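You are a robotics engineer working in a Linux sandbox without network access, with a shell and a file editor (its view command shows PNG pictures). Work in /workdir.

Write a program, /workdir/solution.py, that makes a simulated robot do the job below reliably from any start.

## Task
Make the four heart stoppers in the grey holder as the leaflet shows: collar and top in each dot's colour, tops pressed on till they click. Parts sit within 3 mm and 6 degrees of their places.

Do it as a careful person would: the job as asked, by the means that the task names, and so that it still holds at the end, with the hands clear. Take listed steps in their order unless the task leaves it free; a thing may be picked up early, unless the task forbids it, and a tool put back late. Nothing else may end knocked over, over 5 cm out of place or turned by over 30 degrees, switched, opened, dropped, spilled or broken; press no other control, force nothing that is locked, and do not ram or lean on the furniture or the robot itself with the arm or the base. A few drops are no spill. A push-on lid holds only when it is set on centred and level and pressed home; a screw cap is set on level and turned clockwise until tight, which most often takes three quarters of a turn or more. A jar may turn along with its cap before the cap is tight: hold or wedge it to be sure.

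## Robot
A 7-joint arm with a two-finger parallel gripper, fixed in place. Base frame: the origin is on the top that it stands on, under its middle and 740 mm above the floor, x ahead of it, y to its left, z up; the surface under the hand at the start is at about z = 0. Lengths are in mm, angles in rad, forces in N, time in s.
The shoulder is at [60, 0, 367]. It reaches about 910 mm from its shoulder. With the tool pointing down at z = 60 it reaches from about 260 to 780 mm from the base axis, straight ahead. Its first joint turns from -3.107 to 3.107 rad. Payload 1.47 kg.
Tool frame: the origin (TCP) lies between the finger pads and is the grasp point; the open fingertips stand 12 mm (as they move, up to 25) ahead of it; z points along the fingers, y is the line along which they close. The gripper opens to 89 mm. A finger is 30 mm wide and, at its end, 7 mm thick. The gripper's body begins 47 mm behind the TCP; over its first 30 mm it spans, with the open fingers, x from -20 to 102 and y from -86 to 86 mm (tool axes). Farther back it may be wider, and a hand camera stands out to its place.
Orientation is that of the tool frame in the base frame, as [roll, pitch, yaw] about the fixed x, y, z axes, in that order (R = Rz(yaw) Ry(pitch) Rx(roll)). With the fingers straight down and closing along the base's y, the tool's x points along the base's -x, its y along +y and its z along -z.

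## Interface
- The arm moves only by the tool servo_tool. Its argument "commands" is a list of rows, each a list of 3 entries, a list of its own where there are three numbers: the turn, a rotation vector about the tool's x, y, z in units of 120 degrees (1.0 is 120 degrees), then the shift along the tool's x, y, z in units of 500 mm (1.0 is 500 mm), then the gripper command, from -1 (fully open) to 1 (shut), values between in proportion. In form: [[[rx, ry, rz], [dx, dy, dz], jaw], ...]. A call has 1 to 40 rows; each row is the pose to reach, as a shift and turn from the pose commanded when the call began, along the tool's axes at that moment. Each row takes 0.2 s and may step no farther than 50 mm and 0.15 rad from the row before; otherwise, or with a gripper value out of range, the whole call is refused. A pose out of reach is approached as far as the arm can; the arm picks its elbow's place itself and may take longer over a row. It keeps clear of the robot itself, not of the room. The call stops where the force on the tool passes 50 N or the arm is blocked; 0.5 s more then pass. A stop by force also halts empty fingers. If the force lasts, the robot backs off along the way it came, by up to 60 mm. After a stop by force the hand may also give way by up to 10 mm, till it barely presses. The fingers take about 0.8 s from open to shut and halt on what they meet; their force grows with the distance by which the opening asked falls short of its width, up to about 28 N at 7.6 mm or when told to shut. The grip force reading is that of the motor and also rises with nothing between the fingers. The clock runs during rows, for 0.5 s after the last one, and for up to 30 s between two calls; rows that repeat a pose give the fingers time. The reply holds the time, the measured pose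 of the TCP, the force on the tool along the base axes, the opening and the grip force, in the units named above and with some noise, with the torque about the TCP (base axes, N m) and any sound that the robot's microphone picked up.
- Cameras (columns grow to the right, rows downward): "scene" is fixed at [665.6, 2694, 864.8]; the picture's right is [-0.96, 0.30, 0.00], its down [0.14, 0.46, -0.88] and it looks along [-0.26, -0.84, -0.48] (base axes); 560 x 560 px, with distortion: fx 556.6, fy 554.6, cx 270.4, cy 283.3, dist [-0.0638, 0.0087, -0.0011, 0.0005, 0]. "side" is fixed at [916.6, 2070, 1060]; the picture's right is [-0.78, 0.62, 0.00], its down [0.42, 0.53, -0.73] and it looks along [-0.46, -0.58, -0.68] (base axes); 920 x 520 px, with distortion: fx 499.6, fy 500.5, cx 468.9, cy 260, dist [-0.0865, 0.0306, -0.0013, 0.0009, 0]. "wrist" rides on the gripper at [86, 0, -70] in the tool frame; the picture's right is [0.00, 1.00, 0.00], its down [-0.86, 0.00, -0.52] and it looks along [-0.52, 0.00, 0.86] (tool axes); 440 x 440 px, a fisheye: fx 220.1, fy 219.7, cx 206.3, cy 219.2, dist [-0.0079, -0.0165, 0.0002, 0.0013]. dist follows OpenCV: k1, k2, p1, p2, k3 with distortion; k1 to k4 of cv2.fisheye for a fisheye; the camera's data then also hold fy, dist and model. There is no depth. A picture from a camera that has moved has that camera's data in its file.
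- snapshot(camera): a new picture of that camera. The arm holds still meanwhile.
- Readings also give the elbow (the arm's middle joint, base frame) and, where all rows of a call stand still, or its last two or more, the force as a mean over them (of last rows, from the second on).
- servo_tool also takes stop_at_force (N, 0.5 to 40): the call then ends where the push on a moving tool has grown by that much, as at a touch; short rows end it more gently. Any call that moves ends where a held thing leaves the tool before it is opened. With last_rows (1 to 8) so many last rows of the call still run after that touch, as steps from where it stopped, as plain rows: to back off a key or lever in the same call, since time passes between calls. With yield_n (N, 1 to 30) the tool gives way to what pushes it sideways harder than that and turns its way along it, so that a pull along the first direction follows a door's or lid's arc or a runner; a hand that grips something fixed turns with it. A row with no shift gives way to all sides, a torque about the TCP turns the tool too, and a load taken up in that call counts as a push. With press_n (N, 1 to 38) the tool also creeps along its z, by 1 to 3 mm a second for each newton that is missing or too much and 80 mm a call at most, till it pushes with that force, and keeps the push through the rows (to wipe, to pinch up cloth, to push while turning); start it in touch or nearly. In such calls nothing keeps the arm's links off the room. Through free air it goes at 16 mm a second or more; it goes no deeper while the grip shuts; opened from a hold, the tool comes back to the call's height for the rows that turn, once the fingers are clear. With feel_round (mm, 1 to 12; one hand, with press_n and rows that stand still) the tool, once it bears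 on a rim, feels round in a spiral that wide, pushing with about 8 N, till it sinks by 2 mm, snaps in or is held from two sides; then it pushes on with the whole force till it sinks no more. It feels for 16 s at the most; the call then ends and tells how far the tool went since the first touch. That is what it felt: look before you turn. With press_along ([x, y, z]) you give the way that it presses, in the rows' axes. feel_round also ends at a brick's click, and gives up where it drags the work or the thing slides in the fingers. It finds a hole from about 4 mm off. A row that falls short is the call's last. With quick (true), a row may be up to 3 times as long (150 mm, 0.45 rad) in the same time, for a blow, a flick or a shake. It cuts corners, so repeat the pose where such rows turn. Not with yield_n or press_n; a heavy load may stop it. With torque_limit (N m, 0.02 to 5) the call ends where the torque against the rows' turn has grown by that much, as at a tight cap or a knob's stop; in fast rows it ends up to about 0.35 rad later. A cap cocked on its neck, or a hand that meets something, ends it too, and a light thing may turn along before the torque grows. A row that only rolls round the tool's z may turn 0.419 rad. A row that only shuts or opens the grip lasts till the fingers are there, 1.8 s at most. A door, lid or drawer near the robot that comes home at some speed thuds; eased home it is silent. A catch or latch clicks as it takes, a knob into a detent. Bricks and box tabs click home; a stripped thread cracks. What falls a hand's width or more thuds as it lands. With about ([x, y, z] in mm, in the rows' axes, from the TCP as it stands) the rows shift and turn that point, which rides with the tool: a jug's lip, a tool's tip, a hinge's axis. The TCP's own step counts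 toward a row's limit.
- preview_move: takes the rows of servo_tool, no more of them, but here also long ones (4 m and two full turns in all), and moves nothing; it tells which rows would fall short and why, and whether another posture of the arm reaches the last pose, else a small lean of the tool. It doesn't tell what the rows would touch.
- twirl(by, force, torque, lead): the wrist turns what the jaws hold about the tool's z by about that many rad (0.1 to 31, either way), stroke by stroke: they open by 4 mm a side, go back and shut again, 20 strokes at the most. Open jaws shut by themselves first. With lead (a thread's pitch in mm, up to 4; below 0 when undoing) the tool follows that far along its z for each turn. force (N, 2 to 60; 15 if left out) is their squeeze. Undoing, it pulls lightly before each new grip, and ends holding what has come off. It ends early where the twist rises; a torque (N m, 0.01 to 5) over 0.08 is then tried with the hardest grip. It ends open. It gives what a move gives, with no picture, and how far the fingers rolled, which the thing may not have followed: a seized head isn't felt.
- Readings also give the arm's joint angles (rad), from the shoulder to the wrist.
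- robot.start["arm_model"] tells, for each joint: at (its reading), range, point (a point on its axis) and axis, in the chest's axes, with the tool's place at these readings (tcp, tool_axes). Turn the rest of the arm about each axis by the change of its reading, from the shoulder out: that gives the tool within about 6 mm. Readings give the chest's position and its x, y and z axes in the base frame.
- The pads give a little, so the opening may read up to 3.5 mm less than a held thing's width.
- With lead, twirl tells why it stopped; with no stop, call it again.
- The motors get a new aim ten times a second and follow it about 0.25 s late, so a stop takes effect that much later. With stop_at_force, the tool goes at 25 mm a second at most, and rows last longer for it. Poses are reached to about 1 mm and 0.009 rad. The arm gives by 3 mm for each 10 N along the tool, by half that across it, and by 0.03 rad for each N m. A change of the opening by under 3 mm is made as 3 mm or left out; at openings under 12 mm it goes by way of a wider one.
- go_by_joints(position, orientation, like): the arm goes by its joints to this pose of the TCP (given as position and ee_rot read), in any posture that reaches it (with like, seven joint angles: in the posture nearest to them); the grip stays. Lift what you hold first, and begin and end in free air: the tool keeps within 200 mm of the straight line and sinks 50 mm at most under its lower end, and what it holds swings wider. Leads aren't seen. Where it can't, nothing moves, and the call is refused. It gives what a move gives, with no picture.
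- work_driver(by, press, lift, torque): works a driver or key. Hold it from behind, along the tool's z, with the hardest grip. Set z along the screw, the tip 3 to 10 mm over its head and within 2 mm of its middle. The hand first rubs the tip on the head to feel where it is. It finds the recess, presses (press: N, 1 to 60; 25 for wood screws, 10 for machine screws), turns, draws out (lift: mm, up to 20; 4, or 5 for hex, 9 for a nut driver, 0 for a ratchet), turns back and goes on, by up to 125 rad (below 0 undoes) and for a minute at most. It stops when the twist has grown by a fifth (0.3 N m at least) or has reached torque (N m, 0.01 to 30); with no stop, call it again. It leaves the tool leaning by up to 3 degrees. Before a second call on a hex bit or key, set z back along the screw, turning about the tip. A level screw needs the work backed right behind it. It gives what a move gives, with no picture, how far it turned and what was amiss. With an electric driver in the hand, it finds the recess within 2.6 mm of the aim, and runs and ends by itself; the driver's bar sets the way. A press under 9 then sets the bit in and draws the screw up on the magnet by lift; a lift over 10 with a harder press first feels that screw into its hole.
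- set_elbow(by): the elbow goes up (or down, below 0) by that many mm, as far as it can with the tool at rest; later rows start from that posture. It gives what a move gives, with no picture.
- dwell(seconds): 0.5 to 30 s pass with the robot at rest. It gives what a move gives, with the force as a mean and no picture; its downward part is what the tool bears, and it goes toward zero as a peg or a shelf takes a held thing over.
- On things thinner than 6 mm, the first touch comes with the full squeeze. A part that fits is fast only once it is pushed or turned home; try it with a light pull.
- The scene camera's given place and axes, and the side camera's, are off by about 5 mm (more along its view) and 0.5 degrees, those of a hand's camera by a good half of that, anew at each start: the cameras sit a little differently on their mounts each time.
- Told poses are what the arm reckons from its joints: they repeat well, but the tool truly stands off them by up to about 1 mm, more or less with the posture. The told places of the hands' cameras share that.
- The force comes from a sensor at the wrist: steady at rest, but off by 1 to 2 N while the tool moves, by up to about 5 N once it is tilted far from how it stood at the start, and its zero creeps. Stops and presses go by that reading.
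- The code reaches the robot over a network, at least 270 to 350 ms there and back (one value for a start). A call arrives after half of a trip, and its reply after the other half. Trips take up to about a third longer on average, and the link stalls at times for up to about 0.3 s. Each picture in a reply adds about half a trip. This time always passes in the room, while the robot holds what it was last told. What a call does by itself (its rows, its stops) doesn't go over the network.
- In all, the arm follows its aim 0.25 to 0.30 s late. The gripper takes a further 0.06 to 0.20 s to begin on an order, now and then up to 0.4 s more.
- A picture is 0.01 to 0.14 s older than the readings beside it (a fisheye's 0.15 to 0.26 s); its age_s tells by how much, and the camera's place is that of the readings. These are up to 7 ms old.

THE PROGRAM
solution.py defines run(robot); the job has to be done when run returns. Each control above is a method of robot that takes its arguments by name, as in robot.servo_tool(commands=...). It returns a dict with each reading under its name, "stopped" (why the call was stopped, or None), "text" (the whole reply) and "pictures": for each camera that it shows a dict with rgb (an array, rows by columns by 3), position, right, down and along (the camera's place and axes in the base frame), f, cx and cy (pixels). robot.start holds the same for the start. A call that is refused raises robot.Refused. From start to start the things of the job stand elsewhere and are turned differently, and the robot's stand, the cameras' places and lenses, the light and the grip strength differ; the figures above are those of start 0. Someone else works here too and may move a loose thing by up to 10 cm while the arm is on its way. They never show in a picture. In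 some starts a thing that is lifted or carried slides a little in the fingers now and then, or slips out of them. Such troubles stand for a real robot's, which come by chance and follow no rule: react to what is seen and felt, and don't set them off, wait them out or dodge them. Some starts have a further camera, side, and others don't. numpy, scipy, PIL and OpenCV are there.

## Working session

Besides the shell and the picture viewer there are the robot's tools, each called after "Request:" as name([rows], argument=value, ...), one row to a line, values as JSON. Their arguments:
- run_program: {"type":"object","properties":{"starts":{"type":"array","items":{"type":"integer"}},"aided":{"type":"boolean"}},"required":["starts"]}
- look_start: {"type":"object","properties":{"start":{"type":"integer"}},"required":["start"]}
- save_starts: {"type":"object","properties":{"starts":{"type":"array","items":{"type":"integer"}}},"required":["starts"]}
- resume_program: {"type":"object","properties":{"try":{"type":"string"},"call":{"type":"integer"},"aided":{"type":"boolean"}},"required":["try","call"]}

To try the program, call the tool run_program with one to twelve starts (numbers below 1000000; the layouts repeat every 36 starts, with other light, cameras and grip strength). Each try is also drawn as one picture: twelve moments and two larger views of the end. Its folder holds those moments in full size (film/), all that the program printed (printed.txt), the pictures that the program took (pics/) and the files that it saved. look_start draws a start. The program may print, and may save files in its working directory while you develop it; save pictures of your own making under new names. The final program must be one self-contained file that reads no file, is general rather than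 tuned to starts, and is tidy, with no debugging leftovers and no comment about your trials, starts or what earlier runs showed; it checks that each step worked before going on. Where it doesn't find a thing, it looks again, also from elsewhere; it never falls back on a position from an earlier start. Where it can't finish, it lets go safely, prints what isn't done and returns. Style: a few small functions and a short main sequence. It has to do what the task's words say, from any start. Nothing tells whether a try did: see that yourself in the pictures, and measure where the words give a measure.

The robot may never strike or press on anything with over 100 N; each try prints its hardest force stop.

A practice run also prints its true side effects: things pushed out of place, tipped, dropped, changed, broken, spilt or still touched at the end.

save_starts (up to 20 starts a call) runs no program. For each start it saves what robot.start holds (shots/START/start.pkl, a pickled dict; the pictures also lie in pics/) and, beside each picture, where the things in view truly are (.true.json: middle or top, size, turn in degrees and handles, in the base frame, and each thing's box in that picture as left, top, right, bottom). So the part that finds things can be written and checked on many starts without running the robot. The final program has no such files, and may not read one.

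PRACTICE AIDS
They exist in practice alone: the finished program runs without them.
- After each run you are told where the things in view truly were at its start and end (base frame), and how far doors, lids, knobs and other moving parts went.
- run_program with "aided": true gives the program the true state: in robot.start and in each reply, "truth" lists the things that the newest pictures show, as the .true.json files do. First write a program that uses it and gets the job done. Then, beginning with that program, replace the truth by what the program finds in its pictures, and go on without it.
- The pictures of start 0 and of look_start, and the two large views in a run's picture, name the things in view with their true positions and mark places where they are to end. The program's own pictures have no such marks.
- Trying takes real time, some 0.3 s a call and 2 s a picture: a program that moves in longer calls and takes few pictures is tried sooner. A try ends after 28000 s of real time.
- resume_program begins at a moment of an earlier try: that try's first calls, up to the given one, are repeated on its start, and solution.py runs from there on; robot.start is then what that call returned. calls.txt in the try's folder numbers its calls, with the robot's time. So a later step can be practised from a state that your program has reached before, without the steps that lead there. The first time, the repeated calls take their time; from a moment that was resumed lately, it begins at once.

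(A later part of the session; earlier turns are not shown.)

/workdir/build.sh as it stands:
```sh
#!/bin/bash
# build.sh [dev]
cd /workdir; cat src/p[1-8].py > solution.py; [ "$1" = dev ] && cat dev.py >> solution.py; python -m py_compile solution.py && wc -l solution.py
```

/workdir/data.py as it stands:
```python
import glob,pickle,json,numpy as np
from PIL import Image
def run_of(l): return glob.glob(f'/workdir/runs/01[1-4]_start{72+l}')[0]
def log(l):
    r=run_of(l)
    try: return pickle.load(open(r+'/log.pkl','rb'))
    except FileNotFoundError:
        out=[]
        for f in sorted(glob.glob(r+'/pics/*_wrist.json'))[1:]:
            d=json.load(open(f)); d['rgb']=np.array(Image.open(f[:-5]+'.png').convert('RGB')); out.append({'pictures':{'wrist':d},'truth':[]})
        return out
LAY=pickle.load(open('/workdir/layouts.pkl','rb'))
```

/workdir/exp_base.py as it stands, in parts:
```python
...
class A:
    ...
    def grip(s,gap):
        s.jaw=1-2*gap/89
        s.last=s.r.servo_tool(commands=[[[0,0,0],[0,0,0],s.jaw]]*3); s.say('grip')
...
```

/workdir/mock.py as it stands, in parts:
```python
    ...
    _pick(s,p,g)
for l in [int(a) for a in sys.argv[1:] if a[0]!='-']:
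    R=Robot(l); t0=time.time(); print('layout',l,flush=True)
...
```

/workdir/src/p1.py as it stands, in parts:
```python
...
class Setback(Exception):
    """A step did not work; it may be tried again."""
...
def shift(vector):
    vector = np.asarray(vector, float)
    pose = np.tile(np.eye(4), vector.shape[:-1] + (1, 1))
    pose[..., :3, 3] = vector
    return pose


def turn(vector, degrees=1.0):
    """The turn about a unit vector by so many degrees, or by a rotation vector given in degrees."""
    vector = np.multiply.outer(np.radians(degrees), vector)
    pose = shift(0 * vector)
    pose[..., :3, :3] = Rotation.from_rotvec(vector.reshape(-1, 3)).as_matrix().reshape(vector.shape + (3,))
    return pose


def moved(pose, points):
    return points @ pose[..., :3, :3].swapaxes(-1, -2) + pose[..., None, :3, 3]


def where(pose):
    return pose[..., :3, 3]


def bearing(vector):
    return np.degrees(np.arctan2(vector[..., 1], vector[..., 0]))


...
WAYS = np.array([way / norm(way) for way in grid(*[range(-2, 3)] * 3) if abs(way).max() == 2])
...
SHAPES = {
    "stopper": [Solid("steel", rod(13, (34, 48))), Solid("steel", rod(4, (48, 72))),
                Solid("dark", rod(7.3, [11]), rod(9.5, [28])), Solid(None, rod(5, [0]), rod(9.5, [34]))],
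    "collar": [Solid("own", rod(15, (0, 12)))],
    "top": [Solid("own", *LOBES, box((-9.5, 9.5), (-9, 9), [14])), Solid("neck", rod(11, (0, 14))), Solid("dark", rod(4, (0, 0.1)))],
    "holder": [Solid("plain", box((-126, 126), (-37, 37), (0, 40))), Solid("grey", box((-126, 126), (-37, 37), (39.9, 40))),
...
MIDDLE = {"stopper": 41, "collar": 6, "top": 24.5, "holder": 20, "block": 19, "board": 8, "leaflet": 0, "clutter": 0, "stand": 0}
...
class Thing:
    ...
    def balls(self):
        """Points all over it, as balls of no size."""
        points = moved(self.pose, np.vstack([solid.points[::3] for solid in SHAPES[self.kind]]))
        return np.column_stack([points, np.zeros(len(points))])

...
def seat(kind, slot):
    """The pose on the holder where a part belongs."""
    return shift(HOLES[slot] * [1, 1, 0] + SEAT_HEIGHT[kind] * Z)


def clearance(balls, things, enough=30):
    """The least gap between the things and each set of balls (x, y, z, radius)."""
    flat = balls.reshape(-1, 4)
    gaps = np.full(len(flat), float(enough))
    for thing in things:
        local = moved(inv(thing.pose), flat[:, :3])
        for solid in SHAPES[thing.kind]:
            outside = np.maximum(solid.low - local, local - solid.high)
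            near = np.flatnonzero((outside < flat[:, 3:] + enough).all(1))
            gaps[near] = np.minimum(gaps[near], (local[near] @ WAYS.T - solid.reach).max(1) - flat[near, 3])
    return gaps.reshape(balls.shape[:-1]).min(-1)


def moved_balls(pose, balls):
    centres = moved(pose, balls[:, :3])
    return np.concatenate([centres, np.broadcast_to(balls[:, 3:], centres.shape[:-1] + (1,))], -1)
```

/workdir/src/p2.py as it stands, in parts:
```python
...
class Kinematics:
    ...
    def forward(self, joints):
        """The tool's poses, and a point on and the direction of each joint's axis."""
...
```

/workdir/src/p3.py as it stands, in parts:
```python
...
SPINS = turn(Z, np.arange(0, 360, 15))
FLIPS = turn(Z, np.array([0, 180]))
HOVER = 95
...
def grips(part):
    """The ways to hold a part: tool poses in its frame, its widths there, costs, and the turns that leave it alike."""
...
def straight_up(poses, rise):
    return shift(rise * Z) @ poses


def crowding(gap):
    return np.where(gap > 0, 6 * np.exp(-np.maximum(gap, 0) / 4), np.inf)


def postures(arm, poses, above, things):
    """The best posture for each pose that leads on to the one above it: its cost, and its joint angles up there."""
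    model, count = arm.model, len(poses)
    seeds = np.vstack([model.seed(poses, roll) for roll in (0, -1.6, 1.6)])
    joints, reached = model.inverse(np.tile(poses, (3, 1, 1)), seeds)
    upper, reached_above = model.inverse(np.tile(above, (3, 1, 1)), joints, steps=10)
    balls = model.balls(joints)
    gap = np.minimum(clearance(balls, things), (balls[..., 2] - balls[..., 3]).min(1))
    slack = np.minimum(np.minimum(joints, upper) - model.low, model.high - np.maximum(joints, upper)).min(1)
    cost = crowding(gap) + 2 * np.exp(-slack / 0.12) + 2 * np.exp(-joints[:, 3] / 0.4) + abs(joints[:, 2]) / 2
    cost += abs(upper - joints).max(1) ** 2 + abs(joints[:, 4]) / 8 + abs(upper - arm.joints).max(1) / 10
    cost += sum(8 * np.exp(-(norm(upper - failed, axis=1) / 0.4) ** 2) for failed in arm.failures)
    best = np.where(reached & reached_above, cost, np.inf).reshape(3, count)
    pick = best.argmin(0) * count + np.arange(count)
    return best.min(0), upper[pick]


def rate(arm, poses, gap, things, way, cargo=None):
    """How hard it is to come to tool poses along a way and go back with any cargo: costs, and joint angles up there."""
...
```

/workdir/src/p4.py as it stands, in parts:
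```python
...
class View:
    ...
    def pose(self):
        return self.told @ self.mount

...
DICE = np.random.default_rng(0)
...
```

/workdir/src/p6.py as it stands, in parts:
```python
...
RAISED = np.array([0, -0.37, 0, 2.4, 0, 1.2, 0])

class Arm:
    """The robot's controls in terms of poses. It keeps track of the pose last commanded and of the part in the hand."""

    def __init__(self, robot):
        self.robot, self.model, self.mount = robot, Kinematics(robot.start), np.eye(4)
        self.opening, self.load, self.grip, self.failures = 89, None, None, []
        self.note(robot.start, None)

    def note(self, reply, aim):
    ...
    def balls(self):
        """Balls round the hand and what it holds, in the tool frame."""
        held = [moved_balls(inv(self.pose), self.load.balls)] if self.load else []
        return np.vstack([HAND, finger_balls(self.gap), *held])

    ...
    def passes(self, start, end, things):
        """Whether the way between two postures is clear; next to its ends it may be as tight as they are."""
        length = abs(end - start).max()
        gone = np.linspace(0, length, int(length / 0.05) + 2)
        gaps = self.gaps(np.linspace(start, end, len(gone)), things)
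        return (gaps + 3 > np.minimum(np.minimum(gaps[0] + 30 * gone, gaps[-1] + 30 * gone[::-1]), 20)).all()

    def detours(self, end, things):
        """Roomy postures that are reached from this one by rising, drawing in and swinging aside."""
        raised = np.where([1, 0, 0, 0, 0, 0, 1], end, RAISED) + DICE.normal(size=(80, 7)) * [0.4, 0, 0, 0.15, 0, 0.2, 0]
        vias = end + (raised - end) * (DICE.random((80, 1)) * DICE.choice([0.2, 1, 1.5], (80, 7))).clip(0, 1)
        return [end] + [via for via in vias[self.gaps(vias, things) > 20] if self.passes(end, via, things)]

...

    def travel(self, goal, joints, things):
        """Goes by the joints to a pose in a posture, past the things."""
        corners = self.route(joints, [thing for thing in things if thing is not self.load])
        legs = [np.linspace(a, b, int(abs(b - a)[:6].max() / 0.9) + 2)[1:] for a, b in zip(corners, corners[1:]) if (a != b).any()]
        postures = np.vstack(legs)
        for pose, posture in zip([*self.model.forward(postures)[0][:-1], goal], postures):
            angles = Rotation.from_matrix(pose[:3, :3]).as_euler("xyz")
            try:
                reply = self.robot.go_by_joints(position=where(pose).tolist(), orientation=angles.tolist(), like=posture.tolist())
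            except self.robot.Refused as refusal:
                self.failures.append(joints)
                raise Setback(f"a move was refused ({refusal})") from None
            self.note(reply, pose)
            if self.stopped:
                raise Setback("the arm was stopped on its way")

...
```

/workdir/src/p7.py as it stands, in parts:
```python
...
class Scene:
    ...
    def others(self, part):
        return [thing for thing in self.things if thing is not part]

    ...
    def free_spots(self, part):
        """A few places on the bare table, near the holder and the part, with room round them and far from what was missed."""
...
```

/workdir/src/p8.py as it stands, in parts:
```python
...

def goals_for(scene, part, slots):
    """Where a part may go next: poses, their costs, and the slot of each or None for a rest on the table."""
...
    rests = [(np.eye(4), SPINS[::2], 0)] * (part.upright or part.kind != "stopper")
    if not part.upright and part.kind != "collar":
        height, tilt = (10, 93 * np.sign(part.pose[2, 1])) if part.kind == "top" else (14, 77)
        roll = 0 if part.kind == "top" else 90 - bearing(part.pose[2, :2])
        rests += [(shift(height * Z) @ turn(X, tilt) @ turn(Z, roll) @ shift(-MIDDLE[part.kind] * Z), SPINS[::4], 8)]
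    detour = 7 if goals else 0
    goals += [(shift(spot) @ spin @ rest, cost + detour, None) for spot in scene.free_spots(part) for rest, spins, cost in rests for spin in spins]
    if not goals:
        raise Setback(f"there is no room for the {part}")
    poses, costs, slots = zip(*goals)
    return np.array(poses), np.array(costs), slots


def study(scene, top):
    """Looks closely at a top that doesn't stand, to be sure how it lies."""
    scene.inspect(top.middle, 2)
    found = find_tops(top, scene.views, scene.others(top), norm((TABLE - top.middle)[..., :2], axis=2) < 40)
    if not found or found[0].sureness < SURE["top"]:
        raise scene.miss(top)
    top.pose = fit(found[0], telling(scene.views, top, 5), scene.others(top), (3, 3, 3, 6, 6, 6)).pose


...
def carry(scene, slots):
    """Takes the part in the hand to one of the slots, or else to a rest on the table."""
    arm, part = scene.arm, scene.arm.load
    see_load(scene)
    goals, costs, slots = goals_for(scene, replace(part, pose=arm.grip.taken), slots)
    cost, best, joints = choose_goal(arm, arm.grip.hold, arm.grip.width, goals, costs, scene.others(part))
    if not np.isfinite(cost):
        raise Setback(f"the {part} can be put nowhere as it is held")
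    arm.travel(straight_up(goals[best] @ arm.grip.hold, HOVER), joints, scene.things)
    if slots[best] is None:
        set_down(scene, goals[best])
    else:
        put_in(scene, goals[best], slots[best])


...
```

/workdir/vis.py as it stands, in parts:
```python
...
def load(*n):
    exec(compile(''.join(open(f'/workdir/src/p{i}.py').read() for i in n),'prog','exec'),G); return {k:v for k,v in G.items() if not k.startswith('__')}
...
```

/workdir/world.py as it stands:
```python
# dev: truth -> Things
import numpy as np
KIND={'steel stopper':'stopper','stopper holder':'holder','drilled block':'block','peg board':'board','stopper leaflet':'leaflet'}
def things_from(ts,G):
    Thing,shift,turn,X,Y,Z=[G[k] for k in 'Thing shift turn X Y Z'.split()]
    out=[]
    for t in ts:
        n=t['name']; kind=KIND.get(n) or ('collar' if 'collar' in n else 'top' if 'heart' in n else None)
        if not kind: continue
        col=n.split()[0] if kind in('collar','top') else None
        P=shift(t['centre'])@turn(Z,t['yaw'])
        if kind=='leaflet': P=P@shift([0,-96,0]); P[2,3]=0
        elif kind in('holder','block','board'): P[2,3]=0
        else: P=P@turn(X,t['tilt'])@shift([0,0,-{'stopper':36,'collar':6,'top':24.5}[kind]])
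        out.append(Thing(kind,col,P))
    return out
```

```bash
cd /workdir; python - <<'E'
p=open('src/p1.py').read()
a=p.index('def clearance'); b=p.index('def moved_balls')
p=p[:a]+'''def clearance(balls, things, enough=30):
    """The least gap between the things and each set of balls (x, y, z, radius)."""
    flat = balls.reshape(-1, 4).T.copy()
    gaps = np.full(flat.shape[1], float(enough))
    for thing in things:
        solids = SHAPES[thing.kind]
        corners = moved(thing.pose, np.vstack([solid.points for solid in solids]))[..., None]
        close = np.flatnonzero(np.maximum(corners.min(0) - flat[:3], flat[:3] - corners.max(0)).max(0) < flat[3] + enough)
        local = thing.pose[:3, :3].T @ (flat[:3, close] - thing.pose[:3, 3:])
        for solid in solids:
            near = np.maximum(solid.low[:, None] - local, local - solid.high[:, None]).max(0) < flat[3, close] + enough
            found = (WAYS @ local[:, near] - solid.reach[:, None]).max(0) - flat[3, close[near]]
            gaps[close[near]] = np.minimum(gaps[close[near]], found)
    return gaps.reshape(balls.shape[:-1]).min(-1)


'''+p[b:]
open('src/p1.py','w').write(p)
p=open('src/p8.py').read()
a=p.index('def goals_for'); b=p.index('def study')
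p=p[:a]+'''def lying_rests(scene, part, spots):
    """Poses in which a lying part can be laid down again, and how hard it then is to grip it for standing it up."""
    height, tilt = (10, 93 * np.sign(part.pose[2, 1])) if part.kind == "top" else (14, 77)
    roll = 0 if part.kind == "top" else 90 - bearing(part.pose[2, :2])
    rest = shift(height * Z) @ turn(X, tilt) @ turn(Z, roll) @ shift(-MIDDLE[part.kind] * Z)
    poses = (shift(spots)[:, None] @ SPINS[::3] @ rest).reshape(-1, 4, 4)
    holds, widths, costs, _ = grips(part)
    handy = (2 * abs(holds[:, 2, 2] + 0.5) - holds[:, 2, 0] + costs).argmin()
    return poses, np.minimum(rate(scene.arm, poses @ holds[handy], widths[handy] + 18, scene.others(part), way_back)[0], 8)


def goals_for(scene, part, slots):
    """Where a part may go next: poses, their costs, and the slot of each or None for a rest on the table."""
    spins, rises = FLIPS if part.kind == "top" else SPINS, (2, 12) if part.kind == "stopper" else (0,)
    goals = [(shift(rise * Z) @ scene.holder.pose @ seat(part.kind, slot) @ spin, rise / 8, slot)
             for slot in slots for spin in spins for rise in rises if part.upright or part.kind != "top"]
    spots, detour = scene.free_spots(part), 7 if goals else 0
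    if part.upright or part.kind != "stopper":
        goals += [(shift(spot) @ spin, detour, None) for spot in spots for spin in SPINS[::2]]
    if spots and not part.upright and part.kind != "collar":
        goals += [(pose, cost + 6 + detour, None) for pose, cost in zip(*lying_rests(scene, part, spots))]
    if not goals:
        raise Setback(f"there is no room for the {part}")
    poses, costs, slots = zip(*goals)
    return np.array(poses), np.array(costs), slots


'''+p[b:]
p=p.replace('''    goals, costs, slots = goals_for(scene, replace(part, pose=arm.grip.taken), slots)
''','''    part.pose = arm.grip.taken
    goals, costs, slots = goals_for(scene, part, slots)
''').replace('''    arm.travel(straight_up(goals[best] @ arm.grip.hold, HOVER), joints, scene.things)
    if slots''','''    arm.travel(straight_up(goals[best] @ arm.grip.hold, HOVER), joints, scene.things)
    if slots''')
open('src/p8.py','w').write(p)
p=open('src/p6.py').read()
p=p.replace("held = [moved_balls(inv(self.pose), self.load.balls)] if self.load else []","held = [replace(self.load, pose=inv(self.grip.hold)).balls] if self.load else []")
open('src/p6.py','w').write(p)
E
export OMP_NUM_THREADS=1 OPENBLAS_NUM_THREADS=1; python -m cProfile -o v/prof mock.py 12 > v/a.txt 2>&1 & python mock.py -v 15 >v/b.txt 2>&1; wait; cat v/a.txt v/b.txt | grep -v "collar\|stopper \["; python -c "
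import pstats; pstats.Stats('v/prof').sort_stats('tottime').print_stats(6)" | tail -9 | cut -c1-120
```

```text
layout 12
   pick red top [211. -46.  26.] cost 10.7 w49/67 tilt 3
   pick teal top [ 180. -192.   10.] cost 10.1 w48/66 tilt 17
Setback: there is no clear way for the arm
Setback: there is no clear way for the arm
Setback: there is no clear way for the arm
Setback: there is no clear way for the arm
Setback: there is no clear way for the arm
Setback: there is no clear way for the arm
Setback: the teal top is no longer where it was
   UNREACHABLE [ 342.2 -108.8  142.6]
All four heart stoppers are made.
   picks 18 calls 328 t 64
layout 15
   pick teal top [224. 137.  26.] cost 11.0 w48/66 tilt 17
   pick teal top [148.  576.   10.2] cost 3.8 w48/66 tilt 33
   pick red top [411. 236.  10.] cost 5.8 w48/66 tilt 13
   pick yellow top [450.  91.  10.] cost 4.5 w48/66 tilt 33
   pick purple top [222. 367.  10.] cost 8.4 w49/67 tilt 3
   pick purple top [148.  384.   10.2] cost 4.1 w48/66 tilt 33
   pick yellow top [468.   32.   24.5] cost 0.6 w18/36 tilt 0
   pick teal top [ 84.  608.   24.5] cost 0.4 w18/36 tilt 0
   pick red top [ 20.  384.   24.5] cost 0.5 w18/36 tilt 0
   pick purple top [180.  544.   24.5] cost 0.5 w18/36 tilt 0
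All four heart stoppers are made.
   picks 18 calls 292 t 49
   ncalls  tottime  percall  cumtime  percall filename:lineno(function)
    43035   15.052    0.000   17.483    0.000 solution.py:217(forward)
     8547   14.310    0.002   22.041    0.003 solution.py:158(clearance)
     1874    8.940    0.005   34.850    0.019 solution.py:234(inverse)
  1600064    5.078    0.000    5.078    0.000 {method 'reduce' of 'numpy.ufunc' objects}
   146670    1.335    0.000    1.397    0.000 solution.py:41(moved)
```

```bash
cd /workdir; python - <<'E'
p=open('mock.py').read()
p=p.replace("for l in [int(a)","""_route=Arm.route
def route(a,j,th):
    try: return _route(a,j,th)
    except Setback:
        E=np.array([a.joints,j]); print('   no route',a.load,E.round(2).tolist(),where(a.model.forward(E)[0]).round().tolist(),a.gaps(E,th),[len(a.detours(e,th)) for e in E],flush=True); raise
Arm.route=route
for l in [int(a)""")
open('mock.py','w').write(p)
E
export OMP_NUM_THREADS=1 OPENBLAS_NUM_THREADS=1; python mock.py -v 12 > v/a.txt 2>&1 & python mock.py 13 >v/b.txt 2>&1; wait; cat v/a.txt v/b.txt | grep -v "collar"
```

```text
layout 12
   pick stopper [470. 443.  41.] cost 1.3 w26/44 tilt 0
   pick stopper [521. 230.  41.] cost 1.4 w26/44 tilt 0
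   pick stopper [536. 334.  41.] cost 1.5 w26/44 tilt 0
   pick stopper [325. 300.  41.] cost 2.1 w26/44 tilt 0
   pick red top [211. -46.  26.] cost 10.7 w49/67 tilt 3
   pick red top [308.  352.   10.2] cost 3.8 w48/66 tilt 33
   pick yellow top [427. -45.  10.] cost 4.2 w48/66 tilt 23
   pick teal top [ 180. -192.   10.] cost 10.1 w48/66 tilt 17
   pick teal top [ 276.  -288.    10.2] cost 4.0 w48/66 tilt 53
   no route teal top [[-1.8, 0.71, -0.07, 2.46, -1.83, -0.96, -0.05], [0.71, 0.66, 0.0, 1.71, 0.12, 1.46, 0.14]] [[211.0, -288.0, 123.0], [356.0, 297.0, 136.0]] [30. 30.] [7, 67]
Setback: there is no clear way for the arm
   no route teal top [[-1.8, 0.71, -0.07, 2.46, -1.83, -0.96, -0.05], [0.38, 0.44, 0.01, 1.95, -0.42, 1.36, -0.44]] [[211.0, -288.0, 123.0], [462.0, 68.0, 179.0]] [-60.  30.] [2, 59]
Setback: there is no clear way for the arm
Setback: the teal top is no longer where it was
   pick purple top [ 320. -159.   10.] cost 4.8 w48/66 tilt 43
   no route None [[-1.48, 0.61, -0.02, 2.53, -1.5, -0.89, 0.0], [0.61, 0.41, -0.0, 2.16, 0.0, 0.57, 0.05]] [[317.0, -288.0, 134.0], [464.0, 282.0, 121.0]] [30. 30.] [16, 74]
Setback: there is no clear way for the arm
   pick teal top [ 127.7 -304.7   24.5] cost 1.2 w18/36 tilt 0
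   pick purple top [ 340.  -288.    24.5] cost 1.4 w18/36 tilt 0
   pick yellow top [244.  384.   24.5] cost 0.6 w18/36 tilt 0
   pick red top [532.  384.   24.5] cost 0.7 w18/36 tilt 0
All four heart stoppers are made.
   picks 18 calls 347 t 52
layout 13
   UNREACHABLE [326.4  67.8 122. ]
   no route teal top [[0.39, 0.08, -0.21, 2.62, -2.95, -0.22, -0.26], [-2.51, 1.65, 0.95, 2.57, -0.6, 0.87, -1.75]] [[326.0, 70.0, 122.0], [363.0, -47.0, 130.0]] [30. 30.] [27, 5]
Setback: there is no clear way for the arm
Setback: the teal top is no longer where it was
   no route teal top [[1.07, 0.53, 0.0, 1.96, -0.29, 1.19, -0.32], [-0.75, 0.77, -0.02, 2.48, -1.75, -1.04, -0.13]] [[308.0, 332.0, 124.0], [394.0, 15.0, 133.0]] [30. 30.] [65, 10]
Setback: there is no clear way for the arm
Setback: the teal top is no longer where it was
   UNREACHABLE [-92.9 453.9 144. ]
All four heart stoppers are made.
   picks 17 calls 344 t 43
```

```bash
cd /workdir; python - <<'E'
p=open('src/p6.py').read()
a=p.index('    def detours('); b=p.index('    def travel(')
p=p[:a]+'''    def detours(self, ways, things):
        """More ways out of a tight place: some of those known, each led on by rising, drawing in or swinging aside."""
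        ways = sorted(ways, key=lambda way: norm((way[-1] - RAISED)[1:6]))
        ways = [ways[int(len(ways) * share ** 3)] for share in DICE.random(60)]
        ends = np.array([way[-1] for way in ways])
        steps = np.where([1, 0, 0, 0, 0, 0, 1], 0, RAISED - ends) * DICE.choice([0, 1, 1.5], ends.shape)
        steps += DICE.normal(size=ends.shape) * [0.5, 0, 0, 0.2, 0.1, 0.2, 0.1]
        vias = np.clip(ends + steps * DICE.random((60, 1)), np.minimum(ends, self.model.low), np.maximum(ends, self.model.high))
        roomy = (self.gaps(vias, things) > 20) & (vias[:, 1] > -0.45)
        return [[*way, via] for way, via, good in zip(ways, vias, roomy) if good and self.passes(way[-1], via, things)]

    def route(self, joints, things):
        """The corners of a short and clear way to a posture."""
        outs, ins = [[self.joints]], [[joints]]
        for _ in range(8):
            pairs = list(itertools.product(outs, ins))
            ways = [np.array(out + back[::-1]) for out, back in pairs]
            halfway = self.gaps(np.array([(out[-1] + back[-1]) / 2 for out, back in pairs]), things)
            for index in sorted(np.flatnonzero(halfway > 17 * (len(ways) > 1)), key=lambda index: effort(ways[index]))[:200]:
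                if self.passes(pairs[index][0][-1], pairs[index][1][-1], things):
                    return ways[index]
            outs, ins = outs[-30:] + self.detours(outs, things), ins[-30:] + self.detours(ins, things)
        self.failures.append(joints)
        raise Setback("there is no clear way for the arm")

'''+p[b:]
p=p.replace('''class Arm:''','''def effort(way):
    return norm(np.diff(way, axis=0) * [3, 4, 3, 3, 1.5, 2, 0.5], axis=1).sum()


class Arm:''')
open('src/p6.py','w').write(p)
p=open('src/p3.py').read()
p=p.replace("abs(joints[:, 2]) / 2\n","joints[:, 2] ** 2 * 3 + (joints[:, 5] < 0)\n")
open('src/p3.py','w').write(p)
p=open('mock.py').read()
p=p.replace(",[len(a.detours(e,th)) for e in E]","").replace("    try: return _route(a,j,th)","""    try:
        t=time.time(); r=_route(a,j,th)
        if VERB and len(r)>3 or len(r)>5: print('   route',a.load,where(a.model.forward(r)[0]).round().astype(int).tolist(),f'{time.time()-t:.1f}')
        return r""")
open('mock.py','w').write(p)
E
export OMP_NUM_THREADS=1 OPENBLAS_NUM_THREADS=1; python mock.py -v 12 > v/a.txt 2>&1 & python mock.py -v 13 >v/b.txt 2>&1; wait; cat v/a.txt v/b.txt | grep -v "pick.*collar"
```

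```text
layout 12
   pick stopper [470. 443.  41.] cost 1.3 w26/44 tilt 0
   pick stopper [521. 230.  41.] cost 1.3 w26/44 tilt 0
   pick stopper [536. 334.  41.] cost 1.5 w26/44 tilt 0
   pick stopper [325. 300.  41.] cost 2.1 w26/44 tilt 0
   pick red top [211. -46.  26.] cost 10.8 w49/67 tilt 3
   pick red top [308.  352.   10.2] cost 3.9 w48/66 tilt 33
   route red top [[366, 352, 124], [363, 349, 130], [497, 353, 173], [515, 394, 133]] 0.2
   pick yellow top [427. -45.  10.] cost 4.2 w48/66 tilt 23
   route yellow top [[430, -1, 123], [403, -8, 145], [269, 361, 166], [263, 384, 132]] 0.3
   pick teal top [ 180. -192.   10.] cost 10.1 w48/66 tilt 17
   pick teal top [ 276.  -288.    10.2] cost 4.9 w48/66 tilt 33
   route teal top [[218, -288, 124], [239, -260, 138], [362, 292, 178], [340, 308, 133]] 0.8
   route None [[356, -195, 150], [344, -166, 143], [314, -102, 154], [356, -123, 150]] 0.4
   pick purple top [ 320. -159.   10.] cost 5.4 w48/66 tilt 33
   route purple top [[345, -106, 124], [350, -68, 152], [170, 289, 136], [168, 288, 133]] 0.4
   route None [[168, 288, 133], [201, 282, 153], [464, 272, 134], [464, 282, 121]] 0.2
   pick teal top [340.  288.   24.5] cost 0.7 w18/36 tilt 0
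   pick red top [532.  384.   24.5] cost 0.4 w18/36 tilt 0
   pick yellow top [244.  384.   24.5] cost 0.4 w18/36 tilt 0
   pick purple top [148.  288.   24.5] cost 1.5 w18/36 tilt 10
All four heart stoppers are made.
   picks 18 calls 294 t 44
layout 13
   pick stopper [296. 664.  41.] cost 1.6 w26/44 tilt 0
   pick stopper [331. 728.  41.] cost 3.0 w26/44 tilt 20
   pick stopper [407. 589.  41.] cost 2.2 w26/44 tilt 0
   pick stopper [324.6 486.2  14.1] cost 8.9 w26/44 tilt 57
   pick red top [343. 169.  10.] cost 6.1 w48/66 tilt 33
   route red top [[336, 111, 124], [332, 141, 147], [5, 504, 174], [-27, 522, 133]] 0.4
   pick yellow top [285. 417.  10.] cost 5.5 w48/66 tilt 33
   route None [[391, 112, 150], [363, 32, 144], [392, 37, 150], [391, 40, 150]] 0.3
   pick teal top [355.  76.  10.] cost 8.1 w48/66 tilt 13
   UNREACHABLE [326.4  67.8 122. ]
   route teal top [[326, 70, 122], [170, -157, 212], [177, -146, 206], [180, -202, 192], [300, 90, 171], [355, 16, 149], [363, -47, 130]] 0.6
   route None [[363, -47, 130], [344, -48, 183], [372, -32, 339], [272, 32, 235], [226, -38, 165], [126, 312, 424], [126, 298, 271], [147, 301, 276], [355, 422, 150]] 0.9
   pick purple top [355. 422.  10.] cost 4.9 w48/66 tilt 43
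   pick yellow top [-12.  384.   24.5] cost 0.6 w18/36 tilt 0
   pick teal top [372.  -32.   24.5] cost 0.8 w18/36 tilt 0
   route None [[189, 400, 234], [192, 389, 228], [345, -16, 145], [372, -32, 140]] 0.8
   pick red top [-44.  512.   24.5] cost 0.7 w18/36 tilt 0
   pick purple top [308.  256.   24.5] cost 1.0 w18/36 tilt 0
All four heart stoppers are made.
   picks 16 calls 298 t 30
```

```bash
cd /workdir; python - <<'E'
p=open('src/p3.py').read()
a=p.index('    cost = crowding(gap) + 2'); b=p.index('    best = np.where(reached')
p=p[:a]+'''    awkward = 2 * np.exp(-np.array([slack / 0.12, joints[:, 3] / 0.4, abs(joints[:, 5]) / 0.2])).sum(0)
    twisted = 6 * joints[:, 2] ** 2 + abs(joints[:, 4]) / 8 + (joints[:, 5] < 0)
    cost = crowding(gap) + awkward + twisted + abs(upper - joints).max(1) ** 2 + abs(upper - arm.joints).max(1) / 10
    cost += sum(8 * np.exp(-(norm(upper - failed, axis=1) / 0.4) ** 2) for failed in arm.failures)
'''+p[b:]
p=p.replace("best = np.where(reached & reached_above, cost","best = np.where(reached & reached_above & (abs(joints[:, 2]) < 0.7), cost")
open('src/p3.py','w').write(p)
E
export OMP_NUM_THREADS=1 OPENBLAS_NUM_THREADS=1; python mock.py -e 14 > v/a.txt 2>&1 & python mock.py 13 >v/b.txt 2>&1; wait; cat v/a.txt v/b.txt | grep -v "pick.*collar"; ./build.sh dev
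```

```text
layout 14
   slip stopper
Setback: the stopper left the fingers
   moved purple collar
   route None [[522, -81, 133], [481, -110, 113], [481, -94, 131], [477, -80, 226], [106, 299, 171], [108, 294, 161], [82, 302, 150]] 2.3
   pick yellow top [ 82. 251.  10.] cost 10.2 w48/66 tilt 17
Setback: the purple collar is no longer where it was
   slip yellow top
Setback: the yellow top left the fingers
   pick yellow top [ 79.4 256.2  10. ] cost 10.4 w48/66 tilt 17
   moved holder
Setback: the holder is no longer where it was
   slip purple top
Setback: the purple top left the fingers
   moved purple collar
   moved holder
   route red top [[532, -64, 140], [517, -75, 158], [487, -91, 198], [260, 292, 200], [250, 373, 234], [269, 377, 206]] 3.7
Setback: the holder is no longer where it was
   route None [[29, 599, 250], [107, 570, 265], [44, 533, 230], [484, -24, 259], [487, -50, 266], [532, -64, 140]] 2.2
All four heart stoppers are made.
   picks 21 calls 423 t 62
layout 13
   pick stopper [324.6 486.2  14.1] cost 9.0 w26/44 tilt 57
   pick teal top [355.  76.  10.] cost 10.2 w48/66 tilt 13
   UNREACHABLE [321.6  66.4 121.7]
All four heart stoppers are made.
   picks 16 calls 285 t 33
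1352 solution.py
```

Request:
run_program(starts=[12,14,15,16], aided=true)

```text
start 12: the program ran to its end; ended at 1918 s after 906 calls; force stops 0; side effects: none; picture: runs/020_start12/film.png
truly, at the start (base frame, mm): stopper holder middle [382.0, 117.0, 20.0], turned -127.0 degrees; steel stopper middle [470.0, 443.0, 36.0], turned -8.0 degrees; red collar middle [464.0, 282.0, 6.0], turned 77.0 degrees; steel stopper middle [521.0, 230.0, 36.0], turned 6.0 degrees; yellow collar middle [408.0, 428.0, 6.0], turned -158.0 degrees; steel stopper middle [536.0, 334.0, 36.0], turned -45.0 degrees; teal collar middle [481.0, 67.0, 6.0], turned -101.0 degrees; steel stopper middle [325.0, 300.0, 36.0], turned -150.0 degrees; purple collar middle [310.0, 170.0, 6.0], turned -70.0 degrees; red heart top middle [211.0, -46.0, 26.0], turned -26.0 degrees; yellow heart top middle [427.0, -45.0, 10.0], turned 176.0 degrees; teal heart top middle [180.0, -192.0, 10.0], turned -140.0 degrees; purple heart top middle [320.0, -159.0, 10.0], turned 155.0 degrees; drilled block middle [607.0, 192.0, 19.0], turned -135.0 degrees
truly, at the end (base frame, mm): stopper holder middle [382.0, 117.0, 20.0], turned -127.0 degrees; steel stopper middle [369.0, 88.0, 42.0], turned 33.0 degrees; red collar middle [444.0, 188.0, 60.0], turned 100.0 degrees; steel stopper middle [331.0, 39.0, 42.0], turned 44.0 degrees; yellow collar middle [404.0, 138.0, 60.0], turned -123.0 degrees; steel stopper middle [443.0, 188.0, 42.0], turned -20.0 degrees; teal collar middle [369.0, 89.0, 60.0], turned -90.0 degrees; steel stopper middle [405.0, 138.0, 42.0], turned -173.0 degrees; purple collar middle [331.0, 39.0, 60.0], turned -122.0 degrees; red heart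 top middle [443.0, 188.0, 91.0], turned 52.0 degrees; yellow heart top middle [405.0, 138.0, 91.0], turned -127.0 degrees; teal heart top middle [369.0, 88.0, 91.0], turned 53.0 degrees; purple heart top middle [331.0, 39.0, 91.0], turned -127.0 degrees; drilled block middle [607.0, 192.0, 19.0], turned -135.0 degrees; peg board middle [227.0, -46.0, 14.0], turned -149.0 degrees; stopper leaflet middle [592.0, -86.0, 133.0], turned -136.0 degrees
Setback: the red collar does not sit at its place
Setback: the yellow top does not go on
Setback: the yellow top does not go on
Setback: the teal top does not go on
All four heart stoppers are made.
real 1326 wait 933 cpu 294 pics 232 clock 1917.4 MB 447 leaflet still

start 14: the program ran to its end; ended at 1664 s after 726 calls; force stops 0; side effects: none; picture: runs/020_start14/film.png
truly, at the start (base frame, mm): stopper holder middle [266.0, 272.0, 20.0], turned -93.0 degrees; steel stopper middle [381.0, 247.0, 36.0], turned -95.0 degrees; red collar middle [169.0, 266.0, 6.0], turned -172.0 degrees; steel stopper middle [206.0, 480.0, 36.0], turned -150.0 degrees; yellow collar middle [65.0, 369.0, 6.0], turned 84.0 degrees; steel stopper middle [104.0, 533.0, 36.0], turned -52.0 degrees; teal collar middle [28.0, 302.0, 6.0], turned 177.0 degrees; steel stopper middle [273.0, 607.0, 36.0], turned 20.0 degrees; purple collar middle [129.0, 468.0, 6.0], turned 107.0 degrees; red heart top middle [392.0, 0.0, 10.0], turned 0.0 degrees; yellow heart top middle [82.0, 251.0, 10.0], turned 1.0 degrees; teal heart top middle [243.0, -11.0, 26.0], turned -176.0 degrees; purple heart top middle [395.0, 163.0, 10.0], turned -115.0 degrees; drilled block middle [343.0, 465.0, 19.0], turned -90.0 degrees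; tall poured block middle [177.0, 775.0, 21.0], turned 10.0 degrees; medium poured block middle [274.0, 772.0, 16.0], turned -110.0 degrees
truly, at the end (base frame, mm): stopper holder middle [266.0, 272.0, 20.0], turned -93.0 degrees; steel stopper middle [268.0, 179.0, 42.0], turned -113.0 degrees; red collar middle [276.0, 365.0, 60.0], turned -145.0 degrees; steel stopper middle [276.0, 365.0, 42.0], turned -151.0 degrees; yellow collar middle [273.0, 301.0, 60.0], turned 27.0 degrees; steel stopper middle [270.0, 240.0, 42.0], turned -97.0 degrees; teal collar middle [269.0, 240.0, 60.0], turned 145.0 degrees; steel stopper middle [273.0, 302.0, 42.0], turned 47.0 degrees; purple collar middle [268.0, 180.0, 60.0], turned 58.0 degrees; red heart top middle [276.0, 365.0, 91.0], turned 88.0 degrees; yellow heart top middle [273.0, 302.0, 91.0], turned -93.0 degrees; teal heart top middle [270.0, 241.0, 91.0], turned -93.0 degrees; purple heart top middle [268.0, 179.0, 91.0], turned -93.0 degrees; stopper leaflet middle [532.0, 250.0, 133.0], turned -90.0 degrees; drilled block middle [343.0, 465.0, 19.0], turned -90.0 degrees; peg board middle [206.0, -17.0, 14.0], turned -84.0 degrees
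Setback: the red top left the fingers
Setback: the block is no longer where it was
Setback: a move was refused (it found no way there; nothing moved)
Setback: something is in the way of the yellow top
Setback: the yellow top left the fingers
Setback: a move was refused (it found no way there; nothing moved)
Setback: the purple top does not go on
All four heart stoppers are made.
real 1197 wait 752 cpu 335 pics 227 clock 1664.3 MB 494 leaflet still

start 15: the program ran to its end; ended at 2799 s after 1185 calls; force stops 0; side effects: none; picture: runs/020_start15/film.png
truly, at the start (base frame, mm): stopper holder middle [302.0, 338.0, 20.0], turned -92.0 degrees; steel stopper middle [530.0, 605.0, 36.0], turned -170.0 degrees; red collar middle [201.0, 452.0, 6.0], turned 137.0 degrees; steel stopper middle [384.0, 459.0, 36.0], turned -138.0 degrees; yellow collar middle [300.0, 540.0, 6.0], turned -123.0 degrees; steel stopper middle [367.0, 691.0, 36.0], turned -128.0 degrees; teal collar middle [275.0, 594.0, 6.0], turned 172.0 degrees; steel stopper middle [152.0, 527.0, 36.0], turned 110.0 degrees; purple collar middle [99.0, 471.0, 6.0], turned -117.0 degrees; red heart top middle [411.0, 236.0, 10.0], turned -147.0 degrees; yellow heart top middle [450.0, 91.0, 10.0], turned -107.0 degrees; teal heart top middle [224.0, 137.0, 26.0], turned -52.0 degrees; purple heart top middle [222.0, 367.0, 10.0], turned -172.0 degrees; stopper leaflet middle [582.0, 350.0, 133.0], turned -90.0 degrees; peg board middle [212.0, 101.0, 14.0], turned -110.0 degrees
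truly, at the end (base frame, mm): stopper holder middle [302.0, 338.0, 20.0], turned -92.0 degrees; steel stopper middle [305.0, 245.0, 42.0], turned 67.0 degrees; red collar middle [201.0, 452.0, 6.0], turned 137.0 degrees; steel stopper middle [309.0, 368.0, 42.0], turned -108.0 degrees; yellow collar middle [300.0, 540.0, 6.0], turned -123.0 degrees; steel stopper middle [313.0, 430.0, 42.0], turned 139.0 degrees; teal collar middle [275.0, 594.0, 6.0], turned 172.0 degrees; steel stopper middle [57.0, 576.0, 13.0], turned 76.0 degrees; purple collar middle [99.0, 471.0, 6.0], turned -117.0 degrees; red heart top middle [411.0, 236.0, 10.0], turned -147.0 degrees; yellow heart top middle [450.0, 91.0, 10.0], turned -107.0 degrees; teal heart top middle [224.0, 137.0, 26.0], turned -52.0 degrees; purple heart top middle [222.0, 367.0, 10.0], turned -172.0 degrees; peg board middle [212.0, 101.0, 14.0], turned -110.0 degrees
Setback: the stopper left the fingers
Setback: none of the parts needed next can be found and gripped
Setback: a move was refused (it found no way there; nothing moved)
Setback: the stopper left the fingers
Setback: none of the parts needed next can be found and gripped
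Not done: stopper at hole 3, collar at hole 1, collar at hole 2, collar at hole 3, collar at hole 4, top at hole 1, top at hole 2, top at hole 3, top at hole 4
real 1793 wait 1061 cpu 611 pics 398 clock 2798.8 MB 359 leaflet still

start 16: the program ran to its end; ended at 2051 s after 963 calls; force stops 0; side effects: none; picture: runs/020_start16/film.png
truly, at the start (base frame, mm): stopper holder middle [304.0, 316.0, 20.0], turned -89.0 degrees; steel stopper middle [336.0, 665.0, 36.0], turned -47.0 degrees; red collar middle [202.0, 316.0, 6.0], turned -26.0 degrees; steel stopper middle [299.0, 495.0, 36.0], turned -126.0 degrees; yellow collar middle [436.0, 410.0, 6.0], turned 121.0 degrees; steel stopper middle [185.0, 537.0, 36.0], turned -135.0 degrees; teal collar middle [494.0, 610.0, 6.0], turned -54.0 degrees; steel stopper middle [398.0, 166.0, 36.0], turned 48.0 degrees; purple collar middle [256.0, 575.0, 6.0], turned 175.0 degrees; red heart top middle [275.0, 8.0, 23.0], turned 118.0 degrees; yellow heart top middle [184.0, 305.0, 19.0], turned -67.0 degrees; teal heart top middle [344.0, -5.0, 10.0], turned 60.0 degrees; purple heart top middle [323.0, 77.0, 16.0], turned -136.0 degrees; drilled block middle [393.0, 515.0, 19.0], turned -90.0 degrees; stopper leaflet middle [586.0, 319.0, 133.0], turned -90.0 degrees; peg board middle [219.0, 73.0, 14.0], turned -111.0 degrees
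truly, at the end (base frame, mm): stopper holder middle [305.0, 316.0, 20.0], turned -89.0 degrees; steel stopper middle [311.0, 286.0, 42.0], turned 42.0 degrees; red collar middle [307.0, 409.0, 60.0], turned -24.0 degrees; steel stopper middle [313.0, 223.0, 42.0], turned -93.0 degrees; yellow collar middle [311.0, 346.0, 60.0], turned -160.0 degrees; steel stopper middle [307.0, 409.0, 42.0], turned -163.0 degrees; teal collar middle [311.0, 286.0, 60.0], turned 38.0 degrees; steel stopper middle [311.0, 347.0, 42.0], turned 129.0 degrees; purple collar middle [313.0, 223.0, 60.0], turned 88.0 degrees; red heart top middle [307.0, 409.0, 91.0], turned 91.0 degrees; yellow heart top middle [180.0, 509.0, 25.0], turned 90.0 degrees; teal heart top middle [-11.0, 351.0, 25.0], turned -59.0 degrees; purple heart top middle [313.0, 223.0, 91.0], turned -89.0 degrees; peg board middle [219.0, 73.0, 14.0], turned -111.0 degrees; drilled block middle [393.0, 515.0, 19.0], turned -90.0 degrees
Setback: a move was refused (it found no way there; nothing moved)
Setback: a move was refused (it found no way there; nothing moved)
Setback: a move was refused (it found no way there; nothing moved)
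Setback: the red top is no longer where it was
Setback: the red top can be put nowhere as it is held
Setback: the teal top is no longer where it was
Setback: the red top is no longer where it was
Setback: a move was refused (it found no way there; nothing moved)
Setback: the yellow top does not go on
Setback: the red top does not sit at its place
Setback: the yellow top does not go on
Setback: the yellow top does not go on
Setback: the yellow top does not go on
Not done: top at hole 2, top at hole 3
real 1438 wait 969 cpu 355 pics 263 clock 2050.6 MB 318 leaflet still
```

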